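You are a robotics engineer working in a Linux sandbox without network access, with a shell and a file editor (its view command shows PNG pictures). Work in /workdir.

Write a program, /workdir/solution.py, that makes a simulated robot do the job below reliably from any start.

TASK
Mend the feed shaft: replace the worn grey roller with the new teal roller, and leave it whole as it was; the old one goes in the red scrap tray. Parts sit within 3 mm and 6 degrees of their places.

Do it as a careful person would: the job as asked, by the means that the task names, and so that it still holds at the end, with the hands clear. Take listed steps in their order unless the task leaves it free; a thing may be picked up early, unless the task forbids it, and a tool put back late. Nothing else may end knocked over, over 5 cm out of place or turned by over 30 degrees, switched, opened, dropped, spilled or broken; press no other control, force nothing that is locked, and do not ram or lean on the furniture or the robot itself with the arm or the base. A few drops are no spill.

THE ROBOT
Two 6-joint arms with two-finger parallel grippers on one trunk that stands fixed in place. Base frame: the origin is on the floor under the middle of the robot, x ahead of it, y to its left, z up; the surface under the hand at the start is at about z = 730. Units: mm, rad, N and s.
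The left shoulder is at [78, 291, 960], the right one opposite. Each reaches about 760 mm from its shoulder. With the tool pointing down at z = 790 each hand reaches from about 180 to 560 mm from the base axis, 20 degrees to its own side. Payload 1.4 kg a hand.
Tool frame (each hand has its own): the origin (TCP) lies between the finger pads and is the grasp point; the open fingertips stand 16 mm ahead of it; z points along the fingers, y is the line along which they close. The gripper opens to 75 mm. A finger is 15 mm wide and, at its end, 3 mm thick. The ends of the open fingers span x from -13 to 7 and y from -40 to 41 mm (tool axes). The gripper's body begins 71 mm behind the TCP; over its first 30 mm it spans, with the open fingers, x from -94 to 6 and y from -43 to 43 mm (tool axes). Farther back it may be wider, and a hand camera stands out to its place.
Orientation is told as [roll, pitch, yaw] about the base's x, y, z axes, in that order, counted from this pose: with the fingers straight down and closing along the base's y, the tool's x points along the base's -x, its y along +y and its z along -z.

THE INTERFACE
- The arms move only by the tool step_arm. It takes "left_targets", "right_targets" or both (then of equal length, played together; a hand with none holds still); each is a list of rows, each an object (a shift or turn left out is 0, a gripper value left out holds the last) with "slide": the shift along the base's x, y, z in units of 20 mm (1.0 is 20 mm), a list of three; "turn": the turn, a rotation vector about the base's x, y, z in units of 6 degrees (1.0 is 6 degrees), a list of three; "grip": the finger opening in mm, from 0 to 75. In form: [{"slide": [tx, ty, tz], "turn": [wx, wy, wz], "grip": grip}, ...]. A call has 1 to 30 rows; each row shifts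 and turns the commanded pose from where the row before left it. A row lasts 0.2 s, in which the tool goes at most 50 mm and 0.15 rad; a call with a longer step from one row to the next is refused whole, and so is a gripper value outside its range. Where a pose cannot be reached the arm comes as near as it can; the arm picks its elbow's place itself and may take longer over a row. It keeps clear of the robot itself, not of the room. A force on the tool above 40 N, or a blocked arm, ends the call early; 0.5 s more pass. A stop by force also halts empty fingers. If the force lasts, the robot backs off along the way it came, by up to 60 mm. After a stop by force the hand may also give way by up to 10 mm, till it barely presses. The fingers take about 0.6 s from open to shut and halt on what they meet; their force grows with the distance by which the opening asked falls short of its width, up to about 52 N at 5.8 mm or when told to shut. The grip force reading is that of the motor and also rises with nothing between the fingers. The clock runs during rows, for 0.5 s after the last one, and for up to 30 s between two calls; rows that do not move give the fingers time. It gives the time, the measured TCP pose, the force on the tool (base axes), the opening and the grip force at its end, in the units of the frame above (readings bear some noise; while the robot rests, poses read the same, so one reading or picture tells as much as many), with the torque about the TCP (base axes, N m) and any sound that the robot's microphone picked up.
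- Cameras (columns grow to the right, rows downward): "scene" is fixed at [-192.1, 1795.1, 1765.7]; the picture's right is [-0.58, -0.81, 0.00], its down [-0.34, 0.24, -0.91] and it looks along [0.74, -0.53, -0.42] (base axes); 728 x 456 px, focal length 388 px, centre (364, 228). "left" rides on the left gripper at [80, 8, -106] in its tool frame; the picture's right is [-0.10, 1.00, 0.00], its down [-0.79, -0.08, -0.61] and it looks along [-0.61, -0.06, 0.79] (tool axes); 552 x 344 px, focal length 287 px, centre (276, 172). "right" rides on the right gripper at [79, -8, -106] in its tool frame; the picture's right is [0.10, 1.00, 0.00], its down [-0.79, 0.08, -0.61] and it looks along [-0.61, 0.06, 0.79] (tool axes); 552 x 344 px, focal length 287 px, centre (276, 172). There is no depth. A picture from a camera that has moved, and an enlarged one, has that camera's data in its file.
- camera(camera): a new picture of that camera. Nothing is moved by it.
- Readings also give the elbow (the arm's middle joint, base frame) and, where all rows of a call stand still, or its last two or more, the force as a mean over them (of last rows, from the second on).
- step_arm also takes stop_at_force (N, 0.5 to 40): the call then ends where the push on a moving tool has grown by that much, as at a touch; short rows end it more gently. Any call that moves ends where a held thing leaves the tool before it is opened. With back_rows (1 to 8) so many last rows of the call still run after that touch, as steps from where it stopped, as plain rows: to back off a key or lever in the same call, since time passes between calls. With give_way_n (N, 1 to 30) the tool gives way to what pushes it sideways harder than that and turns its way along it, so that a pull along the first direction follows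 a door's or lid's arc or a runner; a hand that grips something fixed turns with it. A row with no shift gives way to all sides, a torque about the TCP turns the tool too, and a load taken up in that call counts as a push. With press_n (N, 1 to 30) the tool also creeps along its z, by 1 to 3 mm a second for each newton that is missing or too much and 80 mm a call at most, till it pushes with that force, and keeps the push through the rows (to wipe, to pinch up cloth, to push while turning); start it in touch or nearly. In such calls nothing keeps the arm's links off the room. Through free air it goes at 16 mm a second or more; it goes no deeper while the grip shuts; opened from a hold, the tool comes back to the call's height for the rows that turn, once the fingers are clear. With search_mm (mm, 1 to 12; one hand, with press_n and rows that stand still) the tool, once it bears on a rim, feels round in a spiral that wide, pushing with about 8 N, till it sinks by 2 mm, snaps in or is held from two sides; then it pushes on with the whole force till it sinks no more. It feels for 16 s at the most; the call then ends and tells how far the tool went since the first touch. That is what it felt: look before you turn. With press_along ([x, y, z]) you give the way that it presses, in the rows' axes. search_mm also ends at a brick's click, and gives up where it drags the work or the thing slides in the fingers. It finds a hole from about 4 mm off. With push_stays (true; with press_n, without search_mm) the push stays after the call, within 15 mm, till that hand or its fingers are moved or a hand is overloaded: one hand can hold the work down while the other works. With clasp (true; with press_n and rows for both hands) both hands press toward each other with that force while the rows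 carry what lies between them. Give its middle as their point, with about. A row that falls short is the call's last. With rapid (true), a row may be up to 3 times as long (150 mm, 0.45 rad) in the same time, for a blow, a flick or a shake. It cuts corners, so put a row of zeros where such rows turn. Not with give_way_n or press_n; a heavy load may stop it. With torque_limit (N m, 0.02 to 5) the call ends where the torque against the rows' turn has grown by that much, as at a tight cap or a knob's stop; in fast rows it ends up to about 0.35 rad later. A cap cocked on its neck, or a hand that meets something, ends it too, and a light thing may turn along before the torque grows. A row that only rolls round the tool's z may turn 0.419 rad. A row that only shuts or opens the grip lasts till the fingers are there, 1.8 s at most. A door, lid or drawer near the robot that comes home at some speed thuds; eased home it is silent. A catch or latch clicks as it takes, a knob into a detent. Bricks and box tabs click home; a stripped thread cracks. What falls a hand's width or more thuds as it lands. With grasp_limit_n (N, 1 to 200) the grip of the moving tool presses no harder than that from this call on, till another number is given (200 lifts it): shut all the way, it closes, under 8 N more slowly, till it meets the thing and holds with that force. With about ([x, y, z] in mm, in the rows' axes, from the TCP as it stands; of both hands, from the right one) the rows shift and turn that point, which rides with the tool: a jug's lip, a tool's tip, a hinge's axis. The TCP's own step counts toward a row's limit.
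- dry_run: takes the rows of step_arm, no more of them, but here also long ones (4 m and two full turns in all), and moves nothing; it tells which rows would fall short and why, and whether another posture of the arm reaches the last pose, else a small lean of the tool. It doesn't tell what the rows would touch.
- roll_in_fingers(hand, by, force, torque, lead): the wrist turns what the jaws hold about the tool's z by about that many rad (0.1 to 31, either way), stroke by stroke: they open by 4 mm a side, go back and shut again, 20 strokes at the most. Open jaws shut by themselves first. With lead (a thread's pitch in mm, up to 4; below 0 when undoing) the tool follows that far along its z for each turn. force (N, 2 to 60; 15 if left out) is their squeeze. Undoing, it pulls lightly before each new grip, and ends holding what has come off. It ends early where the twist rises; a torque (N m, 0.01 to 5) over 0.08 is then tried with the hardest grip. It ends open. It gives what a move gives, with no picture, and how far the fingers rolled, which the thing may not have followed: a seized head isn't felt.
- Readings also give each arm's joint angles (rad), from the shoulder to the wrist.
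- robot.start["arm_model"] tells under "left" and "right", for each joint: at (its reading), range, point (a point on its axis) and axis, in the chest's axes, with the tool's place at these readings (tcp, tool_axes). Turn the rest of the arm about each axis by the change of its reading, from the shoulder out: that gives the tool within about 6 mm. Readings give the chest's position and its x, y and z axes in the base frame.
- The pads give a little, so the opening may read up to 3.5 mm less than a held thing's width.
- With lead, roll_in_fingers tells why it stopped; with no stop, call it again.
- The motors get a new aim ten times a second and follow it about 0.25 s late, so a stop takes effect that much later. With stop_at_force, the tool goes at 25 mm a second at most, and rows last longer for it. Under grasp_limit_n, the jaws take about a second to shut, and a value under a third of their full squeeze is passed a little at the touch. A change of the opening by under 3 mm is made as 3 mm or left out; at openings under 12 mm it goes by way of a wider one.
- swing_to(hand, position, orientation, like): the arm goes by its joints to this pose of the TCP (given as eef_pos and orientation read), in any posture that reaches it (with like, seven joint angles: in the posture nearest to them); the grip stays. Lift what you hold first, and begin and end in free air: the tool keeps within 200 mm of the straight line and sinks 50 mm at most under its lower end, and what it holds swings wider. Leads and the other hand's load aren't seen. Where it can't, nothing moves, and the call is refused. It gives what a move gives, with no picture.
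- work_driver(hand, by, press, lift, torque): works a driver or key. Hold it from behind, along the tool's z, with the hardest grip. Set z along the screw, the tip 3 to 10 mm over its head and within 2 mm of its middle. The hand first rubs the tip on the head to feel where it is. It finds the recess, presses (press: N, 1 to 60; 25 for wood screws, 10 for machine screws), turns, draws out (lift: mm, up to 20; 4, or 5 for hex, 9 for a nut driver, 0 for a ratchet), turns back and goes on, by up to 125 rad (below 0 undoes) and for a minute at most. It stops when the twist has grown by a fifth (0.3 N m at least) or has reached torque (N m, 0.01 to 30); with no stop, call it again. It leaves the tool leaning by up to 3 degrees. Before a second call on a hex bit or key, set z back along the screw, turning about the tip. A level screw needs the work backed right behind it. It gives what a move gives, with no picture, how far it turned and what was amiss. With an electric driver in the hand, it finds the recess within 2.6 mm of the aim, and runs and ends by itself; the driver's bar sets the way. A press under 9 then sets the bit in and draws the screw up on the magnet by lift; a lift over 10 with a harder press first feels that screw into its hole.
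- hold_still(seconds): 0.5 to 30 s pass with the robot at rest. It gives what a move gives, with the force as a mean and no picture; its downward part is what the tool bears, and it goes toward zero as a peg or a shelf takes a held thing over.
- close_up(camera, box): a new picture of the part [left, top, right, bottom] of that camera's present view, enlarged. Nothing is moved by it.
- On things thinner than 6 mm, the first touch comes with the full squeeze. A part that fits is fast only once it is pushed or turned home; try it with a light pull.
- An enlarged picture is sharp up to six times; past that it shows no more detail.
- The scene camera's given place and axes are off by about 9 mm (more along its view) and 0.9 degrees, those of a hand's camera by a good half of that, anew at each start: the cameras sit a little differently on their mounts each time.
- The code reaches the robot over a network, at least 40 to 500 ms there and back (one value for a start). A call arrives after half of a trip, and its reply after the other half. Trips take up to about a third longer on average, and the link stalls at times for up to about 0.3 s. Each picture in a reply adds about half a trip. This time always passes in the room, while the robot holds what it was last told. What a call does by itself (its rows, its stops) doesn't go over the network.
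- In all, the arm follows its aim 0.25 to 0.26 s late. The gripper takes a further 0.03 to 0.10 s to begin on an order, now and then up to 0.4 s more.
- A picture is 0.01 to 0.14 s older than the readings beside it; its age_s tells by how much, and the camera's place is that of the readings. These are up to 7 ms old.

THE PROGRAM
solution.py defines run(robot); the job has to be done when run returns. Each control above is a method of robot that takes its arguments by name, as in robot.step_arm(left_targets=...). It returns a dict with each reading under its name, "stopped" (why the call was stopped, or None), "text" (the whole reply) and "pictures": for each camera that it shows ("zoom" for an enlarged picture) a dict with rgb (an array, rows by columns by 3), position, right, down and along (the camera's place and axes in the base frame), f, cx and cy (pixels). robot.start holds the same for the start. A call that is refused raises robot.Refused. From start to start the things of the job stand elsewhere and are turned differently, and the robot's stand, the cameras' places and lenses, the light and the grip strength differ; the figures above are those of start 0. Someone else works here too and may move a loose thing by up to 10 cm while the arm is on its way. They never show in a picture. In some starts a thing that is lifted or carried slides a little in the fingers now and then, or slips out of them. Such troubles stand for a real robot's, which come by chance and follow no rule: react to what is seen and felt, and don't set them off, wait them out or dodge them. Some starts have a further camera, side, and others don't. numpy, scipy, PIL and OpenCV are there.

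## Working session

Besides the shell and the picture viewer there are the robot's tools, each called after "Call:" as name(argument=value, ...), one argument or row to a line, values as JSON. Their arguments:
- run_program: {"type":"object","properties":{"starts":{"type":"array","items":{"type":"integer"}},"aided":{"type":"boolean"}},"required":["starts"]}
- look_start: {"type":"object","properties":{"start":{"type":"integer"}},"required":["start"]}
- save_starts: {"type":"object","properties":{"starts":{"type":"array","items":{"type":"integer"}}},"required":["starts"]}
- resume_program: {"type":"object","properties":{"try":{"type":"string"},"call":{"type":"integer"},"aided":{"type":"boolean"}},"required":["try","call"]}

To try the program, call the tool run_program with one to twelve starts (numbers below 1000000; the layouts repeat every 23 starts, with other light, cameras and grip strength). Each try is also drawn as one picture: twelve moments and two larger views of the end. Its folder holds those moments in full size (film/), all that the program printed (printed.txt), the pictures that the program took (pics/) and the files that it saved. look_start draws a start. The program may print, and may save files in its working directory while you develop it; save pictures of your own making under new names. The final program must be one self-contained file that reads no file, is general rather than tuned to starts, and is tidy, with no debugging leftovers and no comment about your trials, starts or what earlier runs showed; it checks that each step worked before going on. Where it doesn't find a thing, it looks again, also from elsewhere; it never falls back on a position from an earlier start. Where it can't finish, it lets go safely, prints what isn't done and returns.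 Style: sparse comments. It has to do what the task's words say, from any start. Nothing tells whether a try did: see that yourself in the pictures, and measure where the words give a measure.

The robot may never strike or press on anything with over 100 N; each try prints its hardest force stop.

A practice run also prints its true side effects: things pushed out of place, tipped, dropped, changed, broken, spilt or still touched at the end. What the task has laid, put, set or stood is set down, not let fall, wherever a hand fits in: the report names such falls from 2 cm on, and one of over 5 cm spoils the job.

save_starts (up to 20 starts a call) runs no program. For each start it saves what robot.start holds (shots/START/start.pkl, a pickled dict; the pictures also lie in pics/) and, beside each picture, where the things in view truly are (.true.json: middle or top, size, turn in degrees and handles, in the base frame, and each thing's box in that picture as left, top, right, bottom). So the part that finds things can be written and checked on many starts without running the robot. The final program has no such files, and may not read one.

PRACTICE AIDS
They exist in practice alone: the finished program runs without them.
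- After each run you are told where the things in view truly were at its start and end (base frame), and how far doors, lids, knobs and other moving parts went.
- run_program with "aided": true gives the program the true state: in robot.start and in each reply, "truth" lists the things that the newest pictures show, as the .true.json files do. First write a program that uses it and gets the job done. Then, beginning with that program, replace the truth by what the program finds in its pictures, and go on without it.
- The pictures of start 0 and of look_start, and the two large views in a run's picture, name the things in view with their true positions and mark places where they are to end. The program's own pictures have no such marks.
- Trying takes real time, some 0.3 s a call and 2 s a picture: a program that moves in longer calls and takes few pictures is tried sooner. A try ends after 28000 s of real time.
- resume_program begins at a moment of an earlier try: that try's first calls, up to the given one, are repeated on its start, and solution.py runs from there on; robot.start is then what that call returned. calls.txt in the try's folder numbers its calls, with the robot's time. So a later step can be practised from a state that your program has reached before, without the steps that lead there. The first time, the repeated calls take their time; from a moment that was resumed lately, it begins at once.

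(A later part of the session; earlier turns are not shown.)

```bash
cd /workdir; ls; wc -l src/*
```

```text
build.sh
devlib.py
devlib_old.py
exp.py
exp_main.py
explib.py
fake.py
kin.py
lib.py
mont.py
pics
rp.py
rp_old.py
runs
shots
solution.py
src
start0
v
vis0.py
  178 src/a_base.py
  223 src/b_shapes.py
  431 src/c_sight.py
  227 src/d_hand.py
  243 src/e_cell.py
  227 src/f_plan.py
  404 src/g_job.py
 1933 total
```

```bash
cd /workdir; cat src/a_base.py src/b_shapes.py
```

```text
"""Replace the worn roller of the feed shaft and put the shaft together again.

World frame: the robot's base frame, with each arm's joint errors calibrated out by sight.
A part's frame has its origin at the middle of its lower end, z along its axis and x toward its flat.
"""
from collections import namedtuple
from copy import copy
from dataclasses import dataclass
from functools import cached_property, lru_cache, partial, reduce
from itertools import combinations, islice, product

import cv2
import numpy as np
from scipy.optimize import least_squares
from scipy.spatial import ConvexHull, KDTree
from scipy.spatial.transform import Rotation

TABLE = 730.0
UP = np.array([0.0, 0.0, 1.0])
CAMERA, WRIST = np.array([80, 0, -106]), np.array([0, 0, -210])  # in tool axes
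JOINTS = [0, 1, 3, 4, 5, 6]
JOINT_STIFFNESS = np.array([300, 300, 300, 22, 22, 22.0])  # N m / rad
LEAST_ELBOW_BEND = 0.48
rad = np.radians


class Trouble(Exception):
    pass


def norm(v):
    return np.sqrt(np.square(v).sum(-1))


def unit(v):
    return v / np.maximum(norm(v), 1e-9)[..., None]


def wrap(angle):
    return (angle + np.pi) % (2 * np.pi) - np.pi


def heading(angle):
    return np.array([np.cos(angle), np.sin(angle), 0.0])


def bearing(v):
    return np.arctan2(v[1], v[0])


def spin(vector):
    return cv2.Rodrigues(np.asarray(vector, float))[0]


def spin_of(matrix):
    return Rotation.from_matrix(matrix).as_rotvec()


def swing(a, b):
    """The smallest rotation that takes direction a to direction b."""
    axis = np.cross(a, b)
    return spin(unit(axis) * np.arctan2(norm(axis), a @ b))


def attitude(yaw, pitch, roll=0.0):
    """Tool axes with the fingers leaning from straight down toward yaw, then rolled about themselves."""
    return spin(UP * yaw) @ spin([0, -pitch, 0]) @ np.diag([-1.0, 1, -1]) @ spin(UP * roll)


class Pose:
    def __init__(self, p=(0, 0, 0), R=np.eye(3)):
        self.p, self.R = np.array(p, float), np.array(R, float)

    def __call__(self, points):
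        return np.asarray(points, float) @ self.R.T + self.p

    def __mul__(self, other):
        return Pose(self(other.p), self.R @ other.R)

    def __add__(self, shift):
        return Pose(self.p + shift, self.R)

    def __sub__(self, shift):
        return Pose(self.p - shift, self.R)

    @property
    def inv(self):
        return Pose(-self.p @ self.R, self.R.T)

    @property
    def axis(self):
        return self.R[:, 2]

    @property
    def yaw(self):
        return bearing(swing(self.axis, UP) @ self.R[:, 0])

    def nudged(self, x):
        """Shifted by x[:3] and turned by x[3:], both in its own axes."""
        return self * Pose(x[:3], spin(x[3:]))

    def turned(self, angle):
        return Pose(self.p, self.R @ spin(UP * angle))

    def toward(self, other, share):
        return Pose(self.p + share * (other.p - self.p), spin(share * spin_of(other.R @ self.R.T)) @ self.R)


def alike(a, b, distance, angle):
    return norm(a.p - b.p) < distance and np.trace(a.R.T @ b.R) > 1 + 2 * np.cos(angle)


def upright(p, yaw=0.0):
    return Pose(p, spin(UP * yaw))


def stands(place):
    return place.axis[2] > np.cos(rad(8))


class Arm:
    def __init__(self, model, chest):
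        self.at = np.array(model["at"])[JOINTS]
        self.low, self.high = np.array(model["range"])[JOINTS].T
        self.points = chest(model["point"])[JOINTS]
        self.axes = unit(np.array(model["axis"])[JOINTS] @ chest.R.T)
        self.tool = chest * Pose(model["tcp"], Rotation.from_matrix(np.array(model["tool_axes"]).T).as_matrix())
        self.missed = []

    def chain(self, q):
        """The tool's pose, and the places and directions of the joints' axes."""
        link, points, axes = Pose(), [], []
        for point, axis, angle in zip(self.points, self.axes, q - self.at):
            points.append(link(point))
            axes.append(link.R @ axis)
            turn = spin(axis * angle)
            link = link * Pose(point - turn @ point, turn)
        return link * self.tool, points, axes

    def forward(self, q):
        """The tool's pose and its Jacobian."""
        tool, points, axes = self.chain(q)
        return tool, np.hstack([np.cross(axes, tool.p - points), axes]).T

    def inverse(self, goal):
        """Joint angles for a pose, and by how much they miss it."""
        q = self.at.copy()
        q[0] += self.axes[0][2] * wrap(bearing(goal.p - self.points[0]) - bearing(self.points[3] - self.points[0]))
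        q[3:] = 0.7, np.pi / 2, 0
        weight = np.array([1, 1, 1, 200, 200, 200])
        for _ in range(30):
            tool, jacobian = self.forward(q)
            miss = weight * np.r_[goal.p - tool.p, spin_of(goal.R @ tool.R.T)]
            if norm(miss) < 0.02:
                break
            jacobian = jacobian * weight[:, None]
            step = np.linalg.solve(jacobian.T @ jacobian + 20 * np.eye(6), jacobian.T @ miss)
            q = np.clip(q + step * min(1, 0.5 / np.abs(step).max()), self.low, self.high)
        return q, norm(miss)

    def skeleton(self, goal):
        """Points along the arm's links when the tool is at the goal."""
        joints = [*self.chain(self.inverse(goal)[0])[1], goal(-90 * UP)]
        return np.linspace(joints[:-1], joints[1:], 12).reshape(-1, 3)

    def meets_body(self, goal, margin=0):
        camera, wrist = goal([CAMERA, WRIST])
        return (camera[0] < 205 + margin and camera[2] < 900 + margin or goal.p[0] < 230 + margin and goal.p[2] < 870
                or norm((camera - self.points[0])[:2]) < 115 + margin and camera[2] < 1020 or wrist[0] < 110 + margin)

    def reaches(self, goal, margin=0.1):
        if (self.meets_body(goal, 200 * margin) or norm(goal(WRIST) - self.points[0]) > 560
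                or any(alike(goal, pose, 40, 0.25) for pose in self.missed)):
            return False
        q, miss = self.inverse(goal)
        return miss < 1 and min(*(q - self.low), *(self.high - q), q[2] - LEAST_ELBOW_BEND) > margin


# edges names the outlines to rely on: s sides, b bottom, t top, n near rim of an end, c corners of the flat, o a bore's mouth
Solid = namedtuple("Solid", "radius low high edges colour bevels flat", defaults=(None, (0, 0), np.inf))
ROUND_BORE, KEYED_BORE = Solid(4.3, 0, 0, "o"), Solid(4.3, 0, 0, "o", flat=3.3)


@dataclass(eq=False)
class Part:
    name: str
    solids: list
    seat: float  # height of its lower end above the table when on the shaft
    hold: float  # height of the fingertips on it
    pitch: float = rad(30)
    reversible: bool = True

    def __post_init__(self):
        self.body = self.solids[0]
        self.colour = next(solid.colour for solid in self.solids if solid.colour)
        self.length = max(solid.high for solid in self.solids)
        self.middle = UP * self.length / 2
        self.flatted = self.body.flat < self.body.radius
        self.keyed = any(solid.flat < solid.radius for solid in self.solids)

    @cached_property
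    def corners(self):
        return corners_of(self.solids)

    def resting(self, point, axes):
        """Its pose when it touches a level surface with its middle above a point of it."""
        return Pose(point - np.r_[(axes @ self.middle)[:2], (self.corners @ axes[2]).min()], axes)

    def foot(self, pose):
        """The point below its middle, level with its lowest corner."""
        return np.r_[pose(self.middle)[:2], pose(self.corners)[:, 2].min()]

    def pinched(self, held, gap):
        """Its pose in the tool's frame once the pads have squared and centred it."""
        across = held.R[1]
        by_flat = self.flatted and gap < self.body.radius + self.body.flat + 1
        square = across * ([0, 0, 1] if abs(across[2]) > 0.7 else [1, 0, 0] if by_flat else [1, 1, 0])
        held = Pose(held(self.middle), held.R @ swing(unit(square), across)) * Pose(-self.middle)
        extent = held(self.corners)[:, 1]
        return held - np.array([0, extent.max() + extent.min(), 0]) / 2

    def rests(self):
        """The ways in which it can be turned when it lies still."""
        turns = [spin(UP * yaw) for yaw in rad(np.arange(0, 360, 15))]
        ends = [np.eye(3)] + [spin([np.pi, 0, 0])] * (not self.reversible)
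        sides = [spin([0, -np.pi / 2, 0])] + [spin([0, np.pi / 2, 0])] * self.flatted
        return (turns if self.flatted else ends) + [turn @ side for side in sides for turn in turns]


def bored(solids, bore):
    return solids + [bore, bore._replace(low=solids[-1].high, high=solids[-1].high)]


def roller(name, colour):
    solids = [Solid(18, 0.5, 29.5, "sbtnc", colour, flat=10), Solid(8.4, 29.5, 30, "t", None, (0, 0.4))]
    return Part(name, bored(solids, KEYED_BORE), 30, 11, rad(36))


WORN, NEW = roller("worn grey roller", "grey"), roller("new teal roller", "teal")
SPACER = Part("spacer", bored([Solid(7.5, 0, 16, "sbt", "yellow", (0.3, 0.5))], ROUND_BORE), 60, 4)
FEED = Part("feed roller", bored([Solid(12, 0.7, 25.3, "sbt", "black", (0.9, 0.9)),
                                  Solid(8, 25.3, 26, "tn", None, (0, 0.4))], ROUND_BORE), 76, 8)
GEAR = Part("gear", bored([Solid(16.9, 0, 8, "s"), Solid(8, 8, 14, "sbtn", "grey", (0, 0.4))], KEYED_BORE),
            102, 2, reversible=False)
CAP = Part("cap", [Solid(8.5, 0, 14, "sbt", "blue", (0.3, 1.2)), ROUND_BORE], 117, 3, reversible=False)
MENDED = [NEW, SPACER, FEED, GEAR, CAP]
TEETH = 32

BOARD, BASE_TOP, SHAFT_TOP = 9.0, 18.0, 124.0
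STAND = [Solid(45, 2, BASE_TOP, "st", "dark", (0, 2.5)), Solid(11, BASE_TOP, 20, ""), Solid(7.5, 20, 30, "")]

# a finger's corners as (x, thickness, z) in tool axes
FINGER_EDGES = [[(5.3, 0, 16), (-5.4, 0, 16), (-19.5, 0, -0.6), (-34.3, 0, -26.2)],
                [(5.3, 0, 16), (5.7, 2.66, 16), (5.85, 7.57, -11.5), (5.8, 19.1, -38.6)]]
FINGER_BLOCKS = [[(6, 3, 16), (-6, 3, 16), (-20, 5, 0), (6, 8, -12), (-38, 14, -27), (6, 15, -27)],
                 [(-38, 14, -27), (6, 15, -27), (-95, 20, -49), (6, 38, -52), (-95, 38, -60)]]
TIP = np.array([5.5, 0, 16])
CAMERA_BLOCK = [(x, y, z) for x, z in ((0, -100), (0, -130), (96, -88), (96, -124)) for y in (-24, 24)]
PALM = [(x, y, z) for x in (-95, 8) for y in (-45, 45) for z in (-100, -61)]


def assembly(parts):
    """The stand with these parts on its shaft."""
    solids = [s._replace(low=s.low + part.seat, high=s.high + part.seat)
              for part in parts for s in part.solids if s.edges != "o"]
    bare = solids[-1].high if solids else STAND[-1].high
    return STAND + solids + [Solid(4, bare, SHAFT_TOP - 1.5, "st", flat=3)] * (bare < SHAFT_TOP)


def unkeyed(solids):
    """The same solids without the outlines that depend on their turn."""
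    return [solid._replace(edges="") if solid.flat < solid.radius else solid for solid in solids]


@lru_cache(None)
def section(solid):
    """Points round a solid's cross-section and the outward normals there."""
    corner = np.arccos(min(solid.flat / solid.radius, 1))
    angle = np.linspace(corner, 2 * np.pi - corner, 180)
    normals = np.c_[np.cos(angle), np.sin(angle), 0 * angle]
    rim = solid.radius * normals
    if corner:
        rim = np.vstack([rim, np.linspace(rim[-1], rim[0], 70)])
        normals = np.vstack([normals, np.tile([1.0, 0, 0], (70, 1))])
    return rim, normals


def corners_of(solids):
    return np.vstack([section(solid)[0][::5] + z * UP for solid in solids for z in (solid.low, solid.high)])


def solid_edges(solid, eye, step):
    rim, normals = section(solid)
    along = normals[:, [1, 0, 2]] * [-1, 1, 0]
    ahead = ((eye - rim) * normals).sum(1)
    facing = ahead > 0
    turning = facing != np.roll(facing, 1)
    usable = np.arange(len(rim)) % max(1, round(step * 29 / solid.radius)) == 0
    if solid.edges == "o":
        out = UP if solid.high else -UP
        above = eye @ out - solid.high
        usable &= above > 0.2 * norm(eye)
        key = norm(rim) < solid.radius - 0.01
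        mouth, sunk = usable & ~key, usable & (key | (above > ahead))
        points = np.vstack([(rim + 0.7 * normals)[mouth], (rim - 0.7 * out)[sunk]]) + solid.high * UP
        return points, np.vstack([along[mouth], along[sunk]])
    usable[(np.flatnonzero(turning)[:, None] + np.arange(-4, 4)) % len(rim)] = False
    lines = turning & ("s" in solid.edges)
    if "c" in solid.edges:
        lines[[0, 180]] |= facing[[0, 180]]
    low, high = solid.low + solid.bevels[0] + 0.7, solid.high - solid.bevels[1] - 0.7
    points = [(rim[lines, None] + np.arange(low, high, step)[:, None] * UP).reshape(-1, 3)]
    tangents = [np.tile(UP, (len(points[0]), 1))]
    for mark, height, sign, bevel in zip("bt", (solid.low, solid.high), (-1, 1), solid.bevels):
        above = sign * (eye[2] - height)
        keep = usable & (mark in solid.edges) & ((facing != (above > 0)) | (above > 0) & ("n" in solid.edges))
        inner = ((ahead + above > 0) != (above > 0))[:, None]
        points.append((rim + height * UP - bevel * np.where(inner, normals, sign * UP))[keep])
        tangents.append(along[keep])
    return np.vstack(points), np.vstack(tangents)


def in_sight(points, eye, solid, solids):
    """Which points of one solid the others leave visible."""
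    others = [other[:3] for other in solids if other is not solid and "o" not in (solid.edges, other.edges)]
    radius, low, high = np.reshape(others, (-1, 3)).T[..., None]
    way = eye - points
    ends = (np.array([low + 0.3, high - 0.3]) - points[:, 2]) / (way[:, 2] + 1e-9)
    first, last = np.maximum(ends.min(0), 0), ends.max(0)
    nearest = -(points * way)[:, :2].sum(1) / (way[:, :2] ** 2).sum(1)
    at = points[:, :2] + np.clip(nearest, first, np.maximum(first, last))[..., None] * way[:, :2]
    return ~((last > first) & (norm(at) < radius + 0.5)).any(0)


def outline(solids, eye, step):
    """Points on the visible edges of stacked cylinders, and the tangents there."""
    points, tangents = [np.zeros((0, 3))], [np.zeros((0, 3))]
    for solid in solids:
        if solid.edges:
            marks, along = solid_edges(solid, eye, step)
            seen = in_sight(marks, eye, solid, solids)
            points.append(marks[seen])
            tangents.append(along[seen])
    return np.vstack(points), np.vstack(tangents)


def patches(solids, eye):
    """For each coloured solid, its colour and visible points on its surface."""
    for solid in solids:
        if solid.colour:
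            radius = min(solid.radius, solid.flat)
            ring = radius * np.array([heading(bearing(eye) + a) for a in (-0.6, 0, 0.6, -1.6, 1.6)])
            points = np.vstack([ring[:3] + UP * (solid.low + k * (solid.high - solid.low)) for k in (0.3, 0.7)]
                               + [0.85 * ring + UP * solid.high])
            points = points[in_sight(points, eye, solid, solids)]
            if len(points):
                yield solid.colour, points


def finger_outline(gap, eye, step):
    points, tangents = [], []
    for side in (-1, 1):
        for corners in FINGER_EDGES[int(side * eye[1] > gap / 2 - 8):]:
            corners = (np.array(corners) + [0, gap / 2, 0]) * [1, side, 1]
            for a, b in zip(corners, corners[1:]):
                share = np.linspace(0.15, 0.85, 2 + int(norm(b - a) / 3))[:, None]
                points.append(a + share * (b - a))
                tangents.append(unit(b - a) + 0 * share)
    return np.vstack(points), np.vstack(tangents)


def gripper_corners(gap):
    blocks = [np.array(CAMERA_BLOCK), np.array(PALM) * [1, 1 + gap / 112, 1]]
    for block in map(np.array, FINGER_BLOCKS):
        block = np.vstack([block, block * [1, 0, 1]]) + [0, gap / 2, 0]
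        blocks += [block, block * [1, -1, 1]]
    return blocks


def gripper_blocks(pose, gap):
    """The gripper as convex blocks, its camera first, each given by its bounding planes."""
    return [ConvexHull(pose(block)).equations for block in gripper_corners(gap)]


@lru_cache(None)
def gripper_points(gap):
    points = [a + share * (b - a) for block in gripper_corners(gap) for a, b in combinations(block, 2)
              for share in np.linspace(0, 1, 2 + int(norm(b - a) / 15))]
    return np.array(points)


def tip_at(point, yaw, pitch):
    """The tool pose that puts the lowest corners of the fingers on either side of a point."""
    axes = attitude(yaw, pitch)
    return Pose(point - axes @ TIP, axes)


def looking_at(point, distance, yaw, pitch, ahead):
    """The tool pose whose camera has a point at that distance, and at an angle ahead of where the fingers point."""
    axes = attitude(yaw, pitch)
    return Pose(point - distance * attitude(yaw, pitch + ahead)[:, 2] - axes @ CAMERA, axes)
```

```bash
cd /workdir; cat src/c_sight.py
```

```text
HUES = {"red": (3, 12, 0.6), "yellow": (39, 14, 0.56), "teal": (168, 25, 0.35), "blue": (227, 18, 0.34)}


def white_of(rgb):
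    """The camera's colour cast, taken from the palest quarter of a picture."""
    pale = rgb[rgb.min(-1) >= np.percentile(rgb.min(-1), 75)] + 1.0
    return np.median(pale / pale.mean(1, keepdims=True), 0).clip(0.9, 1.1)


class View:
    """A picture with the place of its camera and the grippers that may hide things in it."""

    def __init__(self, picture, camera, blocks=()):
        self.rgb = picture["rgb"]
        self.size = np.array(self.rgb.shape[1::-1])
        self.focal = picture["f"]
        self.centre = np.array([picture["cx"], picture["cy"]]) - 0.5
        self.camera, self.blocks = camera, blocks
        self.smooth = cv2.GaussianBlur(np.float32(self.rgb), (0, 0), 0.8)

    def project(self, points):
        local = (points - self.camera.p) @ self.camera.R
        return self.centre + self.focal * local[..., :2] / np.maximum(local[..., 2:], 1)

    def ray(self, pixels):
        flat = (np.asarray(pixels, float) - self.centre) / self.focal
        return unit(np.concatenate([flat, np.ones_like(flat[..., :1])], -1) @ self.camera.R.T)

    def at_height(self, pixels, height):
        ray = self.ray(pixels)
        return self.camera.p + ray * (height - self.camera.p[2]) / np.minimum(ray[..., 2:], -1e-3)

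    def grain(self, point):
        """Millimetres to a pixel at a point."""
        return (point - self.camera.p) @ self.camera.axis / self.focal

    def shows(self, points, margin=0.4):
        pixels = self.project(points)
        seen = ((pixels > 3) & (pixels < self.size - 4)).all(-1)
        for planes in self.blocks:
            near = planes[:, :3] @ self.camera.p + planes[:, 3] - margin
            far = points[seen] @ planes[:, :3].T + (planes[:, 3] - margin)
            if ((near > 0) & (far > 0)).any(-1).all():
                continue
            cross = near / (near - far + 1e-9)
            enter, leave = np.where(far < near, cross, 0).max(-1), np.where(far > near, cross, 1).min(-1)
            seen[seen] = np.maximum(enter, 0) >= np.minimum(leave, 1)
        return seen

    def sample(self, image, pixels):
        rows = pixels.reshape(len(pixels), -1, 2).astype(np.float32)
        values = cv2.remap(image, rows, None, cv2.INTER_LINEAR, borderMode=cv2.BORDER_REPLICATE)
        return values.reshape(pixels.shape[:-1] + image.shape[2:])

    @cached_property
    def light(self):
        return 255 * (self.smooth / 255) ** 1.8

    @cached_property
    def slopes(self):
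        """Edge strength from 0 to 255 across each of eight directions."""
        image = cv2.GaussianBlur(16 * np.sqrt(np.float32(self.rgb) + 5), (0, 0), 1.5)
        dx, dy = cv2.Sobel(image, -1, 1, 0) / 8, cv2.Sobel(image, -1, 0, 1) / 8
        ways = np.float32(np.arange(8) * np.pi / 8)
        across = np.array([np.sqrt(cv2.transform((dx * np.cos(a) + dy * np.sin(a)) ** 2, np.ones((1, 3)))) for a in ways])
        strength = np.maximum(across - np.roll(across, 4, 0), 0)
        return np.pad(np.uint8(255 * strength / (strength + 5)), ((0, 0), (1, 1), (1, 1)))

    @cached_property
    def texture(self):
        return self.slopes.max(0)[1:-1, 1:-1]

    @cached_property
    def colours(self):
        hue, strength, value = cv2.split(cv2.cvtColor(self.smooth, cv2.COLOR_RGB2HSV))
        lit = (value > 18) | (value > 6) & (strength > 0.7)
        masks = {name: lit & (np.abs((hue - middle + 180) % 360 - 180) < width) & (strength > least)
                 for name, (middle, width, least) in HUES.items()}
        bright = np.percentile(value, 85)
        masks.update(black=value < 12 + 0.2 * bright, grey=strength < 0.43,
                     dark=(value < 25 + 0.5 * bright) & ((strength < 0.3) | (np.abs(hue - 225) < 50)))
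        return {name: np.uint8(mask) for name, mask in masks.items()}

    @cached_property
    def oddness(self):
        """How much each pixel stands out from the surface round it, from 0 to 1."""
        around = cv2.medianBlur(np.ascontiguousarray(self.rgb, np.uint8), 71)
        contrast = np.tanh(2 * norm(np.log((self.smooth + 12) / (around + 12.0))))
        return np.float32(0.4 * contrast + 0.6 * self.texture / 255)

    def shifted(self, shift):
        view = copy(self)
        view.camera = self.camera + shift
        view.blocks = [np.c_[planes[:, :3], planes[:, 3] - planes[:, :3] @ shift] for planes in self.blocks]
        return view

    def without(self, corners):
        """The same view, not to be trusted where a convex thing hides it."""
        view = copy(self)
        view.blocks = [*self.blocks, ConvexHull(corners).equations]
        return view

    def normals(self, points, tangents):
        return unit(self.project(points + 0.1 * tangents) - self.project(points))[:, ::-1] * [-1, 1]

    def edges(self, points, tangents, reach):
        """Where the picture's edges lie next to predicted ones: pixels, normals and how clear they are."""
        pixels, normals = self.project(points), self.normals(points, tangents)
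        steps = np.arange(-reach - 1, reach + 1.01, 0.5)
        line = pixels[:, None] + steps[:, None] * normals[:, None]
        beside = 2 * normals[:, None, ::-1] * [-1, 1]
        light = sum(self.sample(self.light, line + k * beside) for k in (-1, 0, 1)) / 3
        slope, steps = norm(light[:, 2:] - light[:, :-2]), steps[1:-1]
        best = np.argmax(slope * np.exp(-0.8 * (steps / reach) ** 2), 1).clip(1, len(steps) - 2)
        before, peak, after = (slope[np.arange(len(best)), best + k] for k in (-1, 0, 1))
        offset = steps[best] + 0.5 * np.clip((before - after) / np.minimum(before - 2 * peak + after, -1e-6) / 2, -1, 1)
        level = light[np.arange(len(best)), best + 1].mean(-1)
        return pixels + offset[:, None] * normals, normals, peak ** 2 / (peak ** 2 + 2 + 0.5 * level)


def seen_edges(view, shape, pose, step):
    eye = pose.inv(view.camera.p)
    points, tangents = shape(eye, step) if callable(shape) else outline(shape, eye, step)
    seen = view.shows(pose(points))
    return points[seen], tangents[seen], seen.sum() / max(len(seen), 1)


def match(view, shape, pose, shifts=np.zeros((1, 3))):
    """How well the outline lies on the picture's edges for each shift of the pose."""
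    points, tangents, _ = seen_edges(view, shape, pose, 5 * view.grain(pose.p))
    if len(points) < 6:
        return np.zeros(len(shifts))
    points = pose(points)
    normals = view.normals(points, tangents @ pose.R.T)
    way = np.round(np.arctan2(normals[:, 1], normals[:, 0]) * 8 / np.pi).astype(int) % 8
    local, scores = np.float32(view.camera.inv(points).T[:, None]), []
    (column, row), rows = (view.centre + 1).tolist(), int(view.size[1]) + 2
    for some in np.array_split(np.float32(shifts @ view.camera.R), 1 + len(shifts) // 400):
        x, y, z = local + some.T[..., None]
        scale = float(view.focal) / np.maximum(z, 1)
        y = np.clip(y * scale + row, 0, rows - 1) + np.float32(way * rows)
        scores.append(cv2.remap(view.slopes.reshape(8 * rows, -1), x * scale + column, y, cv2.INTER_NEAREST).mean(1))
    return np.concatenate(scores) / 255


def grid(*spans):
    """All combinations of values from -reach to reach, for each (reach, step)."""
    axes = [np.arange(-int(reach / step), int(reach / step) + 1) * step for reach, step in spans]
    return np.stack(np.meshgrid(*axes, indexing="ij"), -1).reshape(-1, len(axes))


def hunt(view, shape, pose, reach, lean=0.0, middle=0.0):
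    """The best match within reach of the pose, leaning by up to lean about a point at height middle."""
    pivot = pose(UP * middle)
    sight = swing(view.camera.axis, unit(pivot - view.camera.p)) @ view.camera.R
    step = 2 * view.grain(pivot)
    shifts = grid((reach, step), (reach, step), (min(reach, 14), 0.035 * norm(pivot - view.camera.p))) @ sight.T
    best = (-1, pose)
    for turn in grid((lean, 0.06), (0, 1), (lean, 0.03)) @ sight.T:
        leaning = Pose(pivot, spin(turn) @ pose.R) * Pose(-UP * middle)
        scores = match(view, shape, leaning, shifts)
        if scores.max() > best[0]:
            best = scores.max(), leaning + shifts[scores.argmax()]
    return best[1]


class Fit(namedtuple("Fit", "pose quality share count")):
    """A pose, the share of its outline that lies on edges, the share in view, and the outline's length in points."""

    @property
    def evidence(self):
        return self.count * (self.quality - 0.25)


def fit(views, shape, pose, spread, reaches=(6, 4, 3, 2.5), prior=None, hinge=np.zeros(3)):
    """Refines a pose on the edges.

    spread is its doubt about the prior as (level, height, lean, turn); about the hinge it may swing freely.
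    """
    prior = pose if prior is None else prior
    doubts = np.vstack([np.diag(np.array(spread, float)[[0, 0, 1, 2, 2, 3]]), np.r_[0, 0, 0, 0.15 * hinge]])
    doubts = doubts @ np.kron(np.eye(2), prior.R)
    stiffness = np.linalg.inv(doubts.T @ doubts)
    for reach in reaches:
        marks, shares = [], []
        for view in views:
            points, tangents, share = seen_edges(view, shape, pose, 3 * view.grain(pose.p))
            shares.append(share)
            if len(points):
                marks.append((view, points, *view.edges(pose(points), tangents @ pose.R.T, reach)))
        if not marks:
            return Fit(pose, 0.0, 0.0, 0)
        clear = np.concatenate([mark[4] for mark in marks])
        for _ in range(3):
            misses, slopes = [], []
            for view, points, pixels, normals, _ in marks:
                local = (view.camera.inv * pose)(points)
                pull = np.c_[normals, -(normals * local[:, :2]).sum(1) / local[:, 2]] * view.focal / local[:, 2:]
                pull = pull @ view.camera.R.T @ pose.R
                misses.append(((view.project(pose(points)) - pixels) * normals).sum(1))
                slopes.append(np.c_[pull, np.cross(points, pull)])
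            miss, slope = np.concatenate(misses), np.vstack(slopes)
            weighted = slope.T * clear / (1 + (3.5 * miss / reach) ** 2) ** 2
            away = prior.inv * pose
            pose = pose.nudged(-np.linalg.solve(weighted @ slope + stiffness,
                                                weighted @ miss + stiffness @ np.r_[away.p, spin_of(away.R)]))
    return Fit(pose, np.mean((np.abs(miss) < 1) & (clear > 0.3)), max(shares), len(miss))


def colour_share(view, solids, pose, shifts=np.zeros((1, 3))):
    """How much of the solids, above all the first, shows their colours, for each shift of the pose."""
    shares = []
    for colour, points in patches(solids, pose.inv(view.camera.p)):
        points = pose(points)
        points = points[view.shows(points)] if len(shifts) == 1 else points
        if len(points):
            shares.append(view.sample(view.colours[colour], view.project(points + shifts[:, None])).mean(1))
    return np.minimum(np.mean(shares, 0), shares[0] + 0.2) if shares else np.zeros(len(shifts))


def track(view, solids, pose, reach, spread, lean=0.0):
    """The pose of a thing that is expected within reach of a pose, or None if it isn't there."""
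    middle = max(solid.high for solid in solids) / 2
    found = fit([view], solids, hunt(view, solids, pose, reach, lean, middle), spread, prior=pose)
    there = found.quality > 0.4 and found.share > 0.3 and colour_share(view, solids, found.pose)[0] > 0.55
    return found.pose if there else None


def search(views, solids, centre, reach, count=4):
    """The likeliest places within reach (x, y) of centre for a thing that stands at centre's height."""
    found = []
    for view, offset in product(views, grid((reach[0] + 30, 60), (reach[1] + 30, 60), (0, 1))):
        pose = Pose(centre + offset)
        if view.grain(pose.p) < 0.1:
            continue
        step = max(1.5, 1.3 * view.grain(pose.p))
        shifts = grid((31, step), (31, step), (0, 1))
        shifts = shifts[view.shows(pose.p + shifts + UP * solids[0].high / 2)]
        shares = colour_share(view, solids, pose, shifts) if len(shifts) > 1 else np.zeros(1)
        if shares.max() > 0.4:
            scores = shares * (0.15 + match(view, solids, pose, shifts))
            found.append((scores.max(), pose.p + shifts[scores.argmax()]))
    places = []
    for _, place in sorted(found, key=lambda item: -item[0]):
        if all(norm(place - other) > 30 for other in places):
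            places.append(place)
    return places[:count]


def likely_places(views, part, cells, weights, count=5):
    """The cells of a level grid, 3 mm apart, where the views agree that something like the part lies."""
    maps = []
    for view in views:
        seen = view.shows(cells, margin=7)
        coloured = cv2.erode(view.colours[part.colour], np.ones((5, 5) if part.colour == "grey" else (1, 1)))
        signs = seen * view.sample(view.oddness * coloured, view.project(cells))
        maps.append(np.ma.array(cv2.GaussianBlur(signs, (0, 0), part.body.radius / 6), mask=~seen))
    maps = np.ma.array(maps)
    scores = (np.ma.median(maps, 0) * np.minimum(maps.count(0) / 3, 1)).filled(0) * weights
    places = []
    while len(places) < count and scores.max() > 0.02:
        places.append(cells.reshape(-1, 3)[scores.argmax()])
        scores[norm(cells - places[-1]) < 32] = 0
    return places


def blob(view, colour, point):
    """The pixels of the patch of a colour that best combines size and nearness to a point."""
    mask = cv2.morphologyEx(view.colours[colour], cv2.MORPH_OPEN, np.ones((3, 3), np.uint8))
    count, labels, stats, centres = cv2.connectedComponentsWithStats(mask)
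    if count < 2:
        return None
    away = norm(centres[1:] - view.project(point)) * view.grain(point)
    return np.argwhere(labels == 1 + np.argmax(stats[1:, cv2.CC_STAT_AREA] / (1 + (away / 30) ** 2)))[:, ::-1]


def poses_by_silhouette(views, part, centre, count=8):
    """Poses, upright or not, whose silhouettes agree best with the part's coloured patches."""
    corners = corners_of([part.body]) - part.middle
    leans = [spin(UP * 0)] + [spin(heading(way) * lean) for lean in rad(np.arange(10, 91, 10))
                              for way in rad(np.arange(0, 360, 15))]
    turns = [spin(UP * yaw) for yaw in rad(np.arange(0, 360, 15 if part.flatted else 360))]
    axes = np.array([lean @ turn for lean in leans for turn in turns])
    ways = np.array([heading(angle)[:2] for angle in rad(np.arange(0, 360, 15))])
    for _ in range(2):
        misses, slopes = [], []
        for view in views:
            pixels = blob(view, part.colour, centre)
            if pixels is None:
                return []
            drawn = view.project(corners @ axes.transpose(0, 2, 1) + centre)
            misses.append(((pixels @ ways.T).max(0) - (drawn @ ways.T).max(1)) * view.grain(centre))
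            slopes.append(ways @ (view.project(centre + np.eye(3)) - view.project(centre)).T * view.grain(centre))
        miss, slope = np.hstack(misses), np.vstack(slopes)
        centres = centre + miss @ np.linalg.pinv(slope).T
        order = np.argsort(np.abs(miss - (centres - centre) @ slope.T).mean(1))
        centre = centres[order[0]]
    chosen = []
    for index in order[:400]:
        if all(np.trace(axes[index].T @ axes[other]) < 2.85 for other in chosen):
            chosen.append(index)
    return [Pose(centres[index], axes[index]) * Pose(-part.middle) for index in chosen[:count]]


def agree(views, part, poses, lean):
    """Fits one pose to several views, each of which has placed the part a little differently."""
    middles = np.array([fit([view], part.solids, pose, (6, 3, 0.02, 0.1)).pose(part.middle)
                        for view, pose in zip(views, poses)])
    rays = unit(middles - [view.camera.p for view in views])
    across = np.eye(3) - rays[:, :, None] * rays[:, None]
    middle = np.linalg.solve(across.sum(0) + 0.01 * np.eye(3),
                             np.einsum("nij,nj->i", across, middles) + 0.01 * middles.mean(0))
    misses = np.einsum("nij,nj->ni", across, middle - middles)
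    views = [view.shifted(miss) for view, miss in zip(views, misses)]
    found = fit(views, part.solids, Pose(middle, poses[0].R) * Pose(-part.middle), (3, 3, lean, 0.15))
    shares = [colour_share(view, part.solids, found.pose)[0] for view in views]
    return found if norm(misses).max() < 5 and np.mean(shares) > 0.45 else None


def cross_check(eye, side_view, part, pose):
    """Corrects how far a part is from the eye that saw it by the bearing that a second camera has on it."""
    ray = unit(pose(part.middle) - eye)
    shifts = grid((12, 0.5), (4, 0.5)) @ [ray, UP]
    best = pose + shifts[np.argmax(match(side_view, part.solids, pose, shifts) - (norm(shifts) / 40) ** 2)]
    seen = fit([side_view], part.solids, best, (0.5, 0.5, 0.001, 0.001), (3, 2.5)).pose.p
    across = np.cross(seen - side_view.camera.p, UP)
    pose += ray * ((seen - pose.p) @ across) / (ray @ across)
    return pose + UP * (seen - pose.p) / 2


def recognise(views, part, point):
    """The pose of a part that lies near a point in any way, or None."""
    guesses = []
    for axes in part.rests():
        poses = [hunt(view, part.solids, Pose(point, axes) * Pose(-part.middle), 20) for view in views]
        guesses.append((sum(match(view, part.solids, pose)[0] for view, pose in zip(views, poses)), poses))
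    fits = [(agree(views, part, poses, 0.003), 0.25) for _, poses in sorted(guesses, key=lambda g: -g[0])[:8]]
    if part.colour != "grey":
        for pose in poses_by_silhouette(views, part, point):
            found = agree(views, part, [hunt(view, part.solids, pose, 3) for view in views], 0.15)
            fits.append((found, 0.33 if found and 0.19 < abs(found.pose.axis[2]) < 0.98 else 0.45))
    fits = [(found.count * (found.quality - doubt), found.pose) for found, doubt in fits if found and found.quality > 0.42]
    return max(fits, key=lambda item: item[0])[1] if fits else None


def best_turn(views, solids, poses):
    """The turn about its axis that best fits a keyed thing, given its pose in each view."""
    return max(rad(np.arange(0, 360, 5)),
               key=lambda turn: sum(match(view, solids, pose.turned(turn))[0] for view, pose in zip(views, poses)))


def key_turn(view, pose):
    """How far the gear is turned from a pose, going by the straight side of its dark bore."""
    cells = (grid((5.5, 0.125), (5.5, 0.125), (0, 1)) + (GEAR.length - 0.5) * UP).reshape(89, 89, 3)
    shade = cv2.GaussianBlur(view.sample(view.smooth, view.project(pose(cells))).mean(-1), (0, 0), 1.5)
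    bore = cells[(shade < np.percentile(shade, [15, 70]).mean()) & (norm(cells[..., :2]) < 5.5)]
    turns = rad(np.arange(360))
    extents = np.array([bore @ heading(turn) for turn in turns])
    return turns[np.exp(4 * (extents - extents.max(1, keepdims=True, initial=0))).sum(1).argmax()]


def tooth_phase(view, pose):
    """How far the gear is turned from a pose, within half a tooth; it has a gap opposite its key."""
    angles = np.arange(20 * TEETH) * np.pi / (10 * TEETH)
    ring = np.array([16 * heading(angle) + GEAR.body.high * UP for angle in angles])
    seen = view.shows(pose(ring)) & in_sight(ring, pose.inv(view.camera.p), GEAR.body, GEAR.solids)
    shade = np.log(view.sample(view.smooth, view.project(pose(ring))).mean(-1) + 10)
    wave = np.mean((np.roll(shade, 10) - shade) * (seen & np.roll(seen, 10)) * np.exp(1j * TEETH * angles))
    return np.angle(wave) / TEETH if abs(wave) > 0.05 else 0.0


def inside(mask):
    """How many cells deep each cell lies in a mask; negative outside it."""
    depths = [cv2.distanceTransform(np.uint8(side), cv2.DIST_L2, 5) for side in (np.pad(mask, 1), ~np.pad(mask, 1))]
    return (depths[0] - depths[1])[1:-1, 1:-1]


class TableMap:
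    """Where there is bare table, and where the wooden board lies."""
    REACH, STEP = (360, 520), 4
    WOOD = (0.16, -0.27)  # its red and blue against green, relative to the table's

    def __init__(self, views, stand):
        self.centre = stand.p
        cells = self.cells()
        apart = norm(cells - stand.p)
        looks, bare, wood = np.zeros([3, *apart.shape])
        for view in views:
            steep = unit(cells - view.camera.p)[..., 2] < -0.3
            seen = view.shows(cells, margin=4) & (apart > 62) & steep
            pixels = view.project(cells)
            logs = np.log(view.sample(view.smooth, pixels) + 12)
            tint = logs[..., ::2] - logs[..., 1:2]
            sample = tint[seen & (apart < 220) & (norm(tint) < 0.2)]
            if len(sample) > 200:
                tint -= np.median(sample, 0)
                looks += seen
                bare += seen & (norm(tint) < 0.15) & (view.sample(view.texture, pixels) < 140)
                wood += seen & (norm(tint - self.WOOD) < 0.1)
        labels = cv2.connectedComponents(np.uint8((bare > 0.6 * looks) | (apart <= 70)), connectivity=4)[1]
        self.room = self.STEP * inside(labels == labels[self.index(stand.p)])
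        self.board = self.STEP * inside(self.board_in(wood > 0.5 * looks))

    def cells(self):
        cells = grid(*[(reach, self.STEP) for reach in self.REACH], (0, 1)) + self.centre
        return cells.reshape(2 * self.REACH[0] // self.STEP + 1, -1, 3)

    def board_in(self, mask):
        """The mask's biggest patch with its gaps filled, if it is about as big as the board."""
        mask = cv2.morphologyEx(np.uint8(mask), cv2.MORPH_OPEN, np.ones((4, 4), np.uint8))
        contours, filled = cv2.findContours(mask, cv2.RETR_EXTERNAL, cv2.CHAIN_APPROX_SIMPLE)[0], 0 * mask
        for patch in sorted(contours, key=cv2.contourArea)[-1:]:
            if 10000 < cv2.contourArea(cv2.convexHull(patch)) * self.STEP ** 2 < 42000:
                cv2.fillConvexPoly(filled, cv2.convexHull(patch), 1)
        return filled > 0

    def index(self, points):
        index = np.clip((points - self.centre)[..., :2] + self.REACH, 0, 2 * np.array(self.REACH)) / self.STEP
        return tuple(np.moveaxis(np.round(index).astype(int), -1, 0))

    def at(self, points):
        """How far points lie inside the bare table and inside the board."""
        index = self.index(points)
        return self.room[index], self.board[index]

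    @cached_property
    def foreign(self):
        """The cells that are neither table nor board, nor the open floor on the robot's side of them."""
        cells = self.cells()
        before = np.max([self.at(cells * share) for share in np.linspace(0.4, 0.97, 20)], (0, 1))
        return (self.room < 4) & (self.board < -24) & (before > 8)
```

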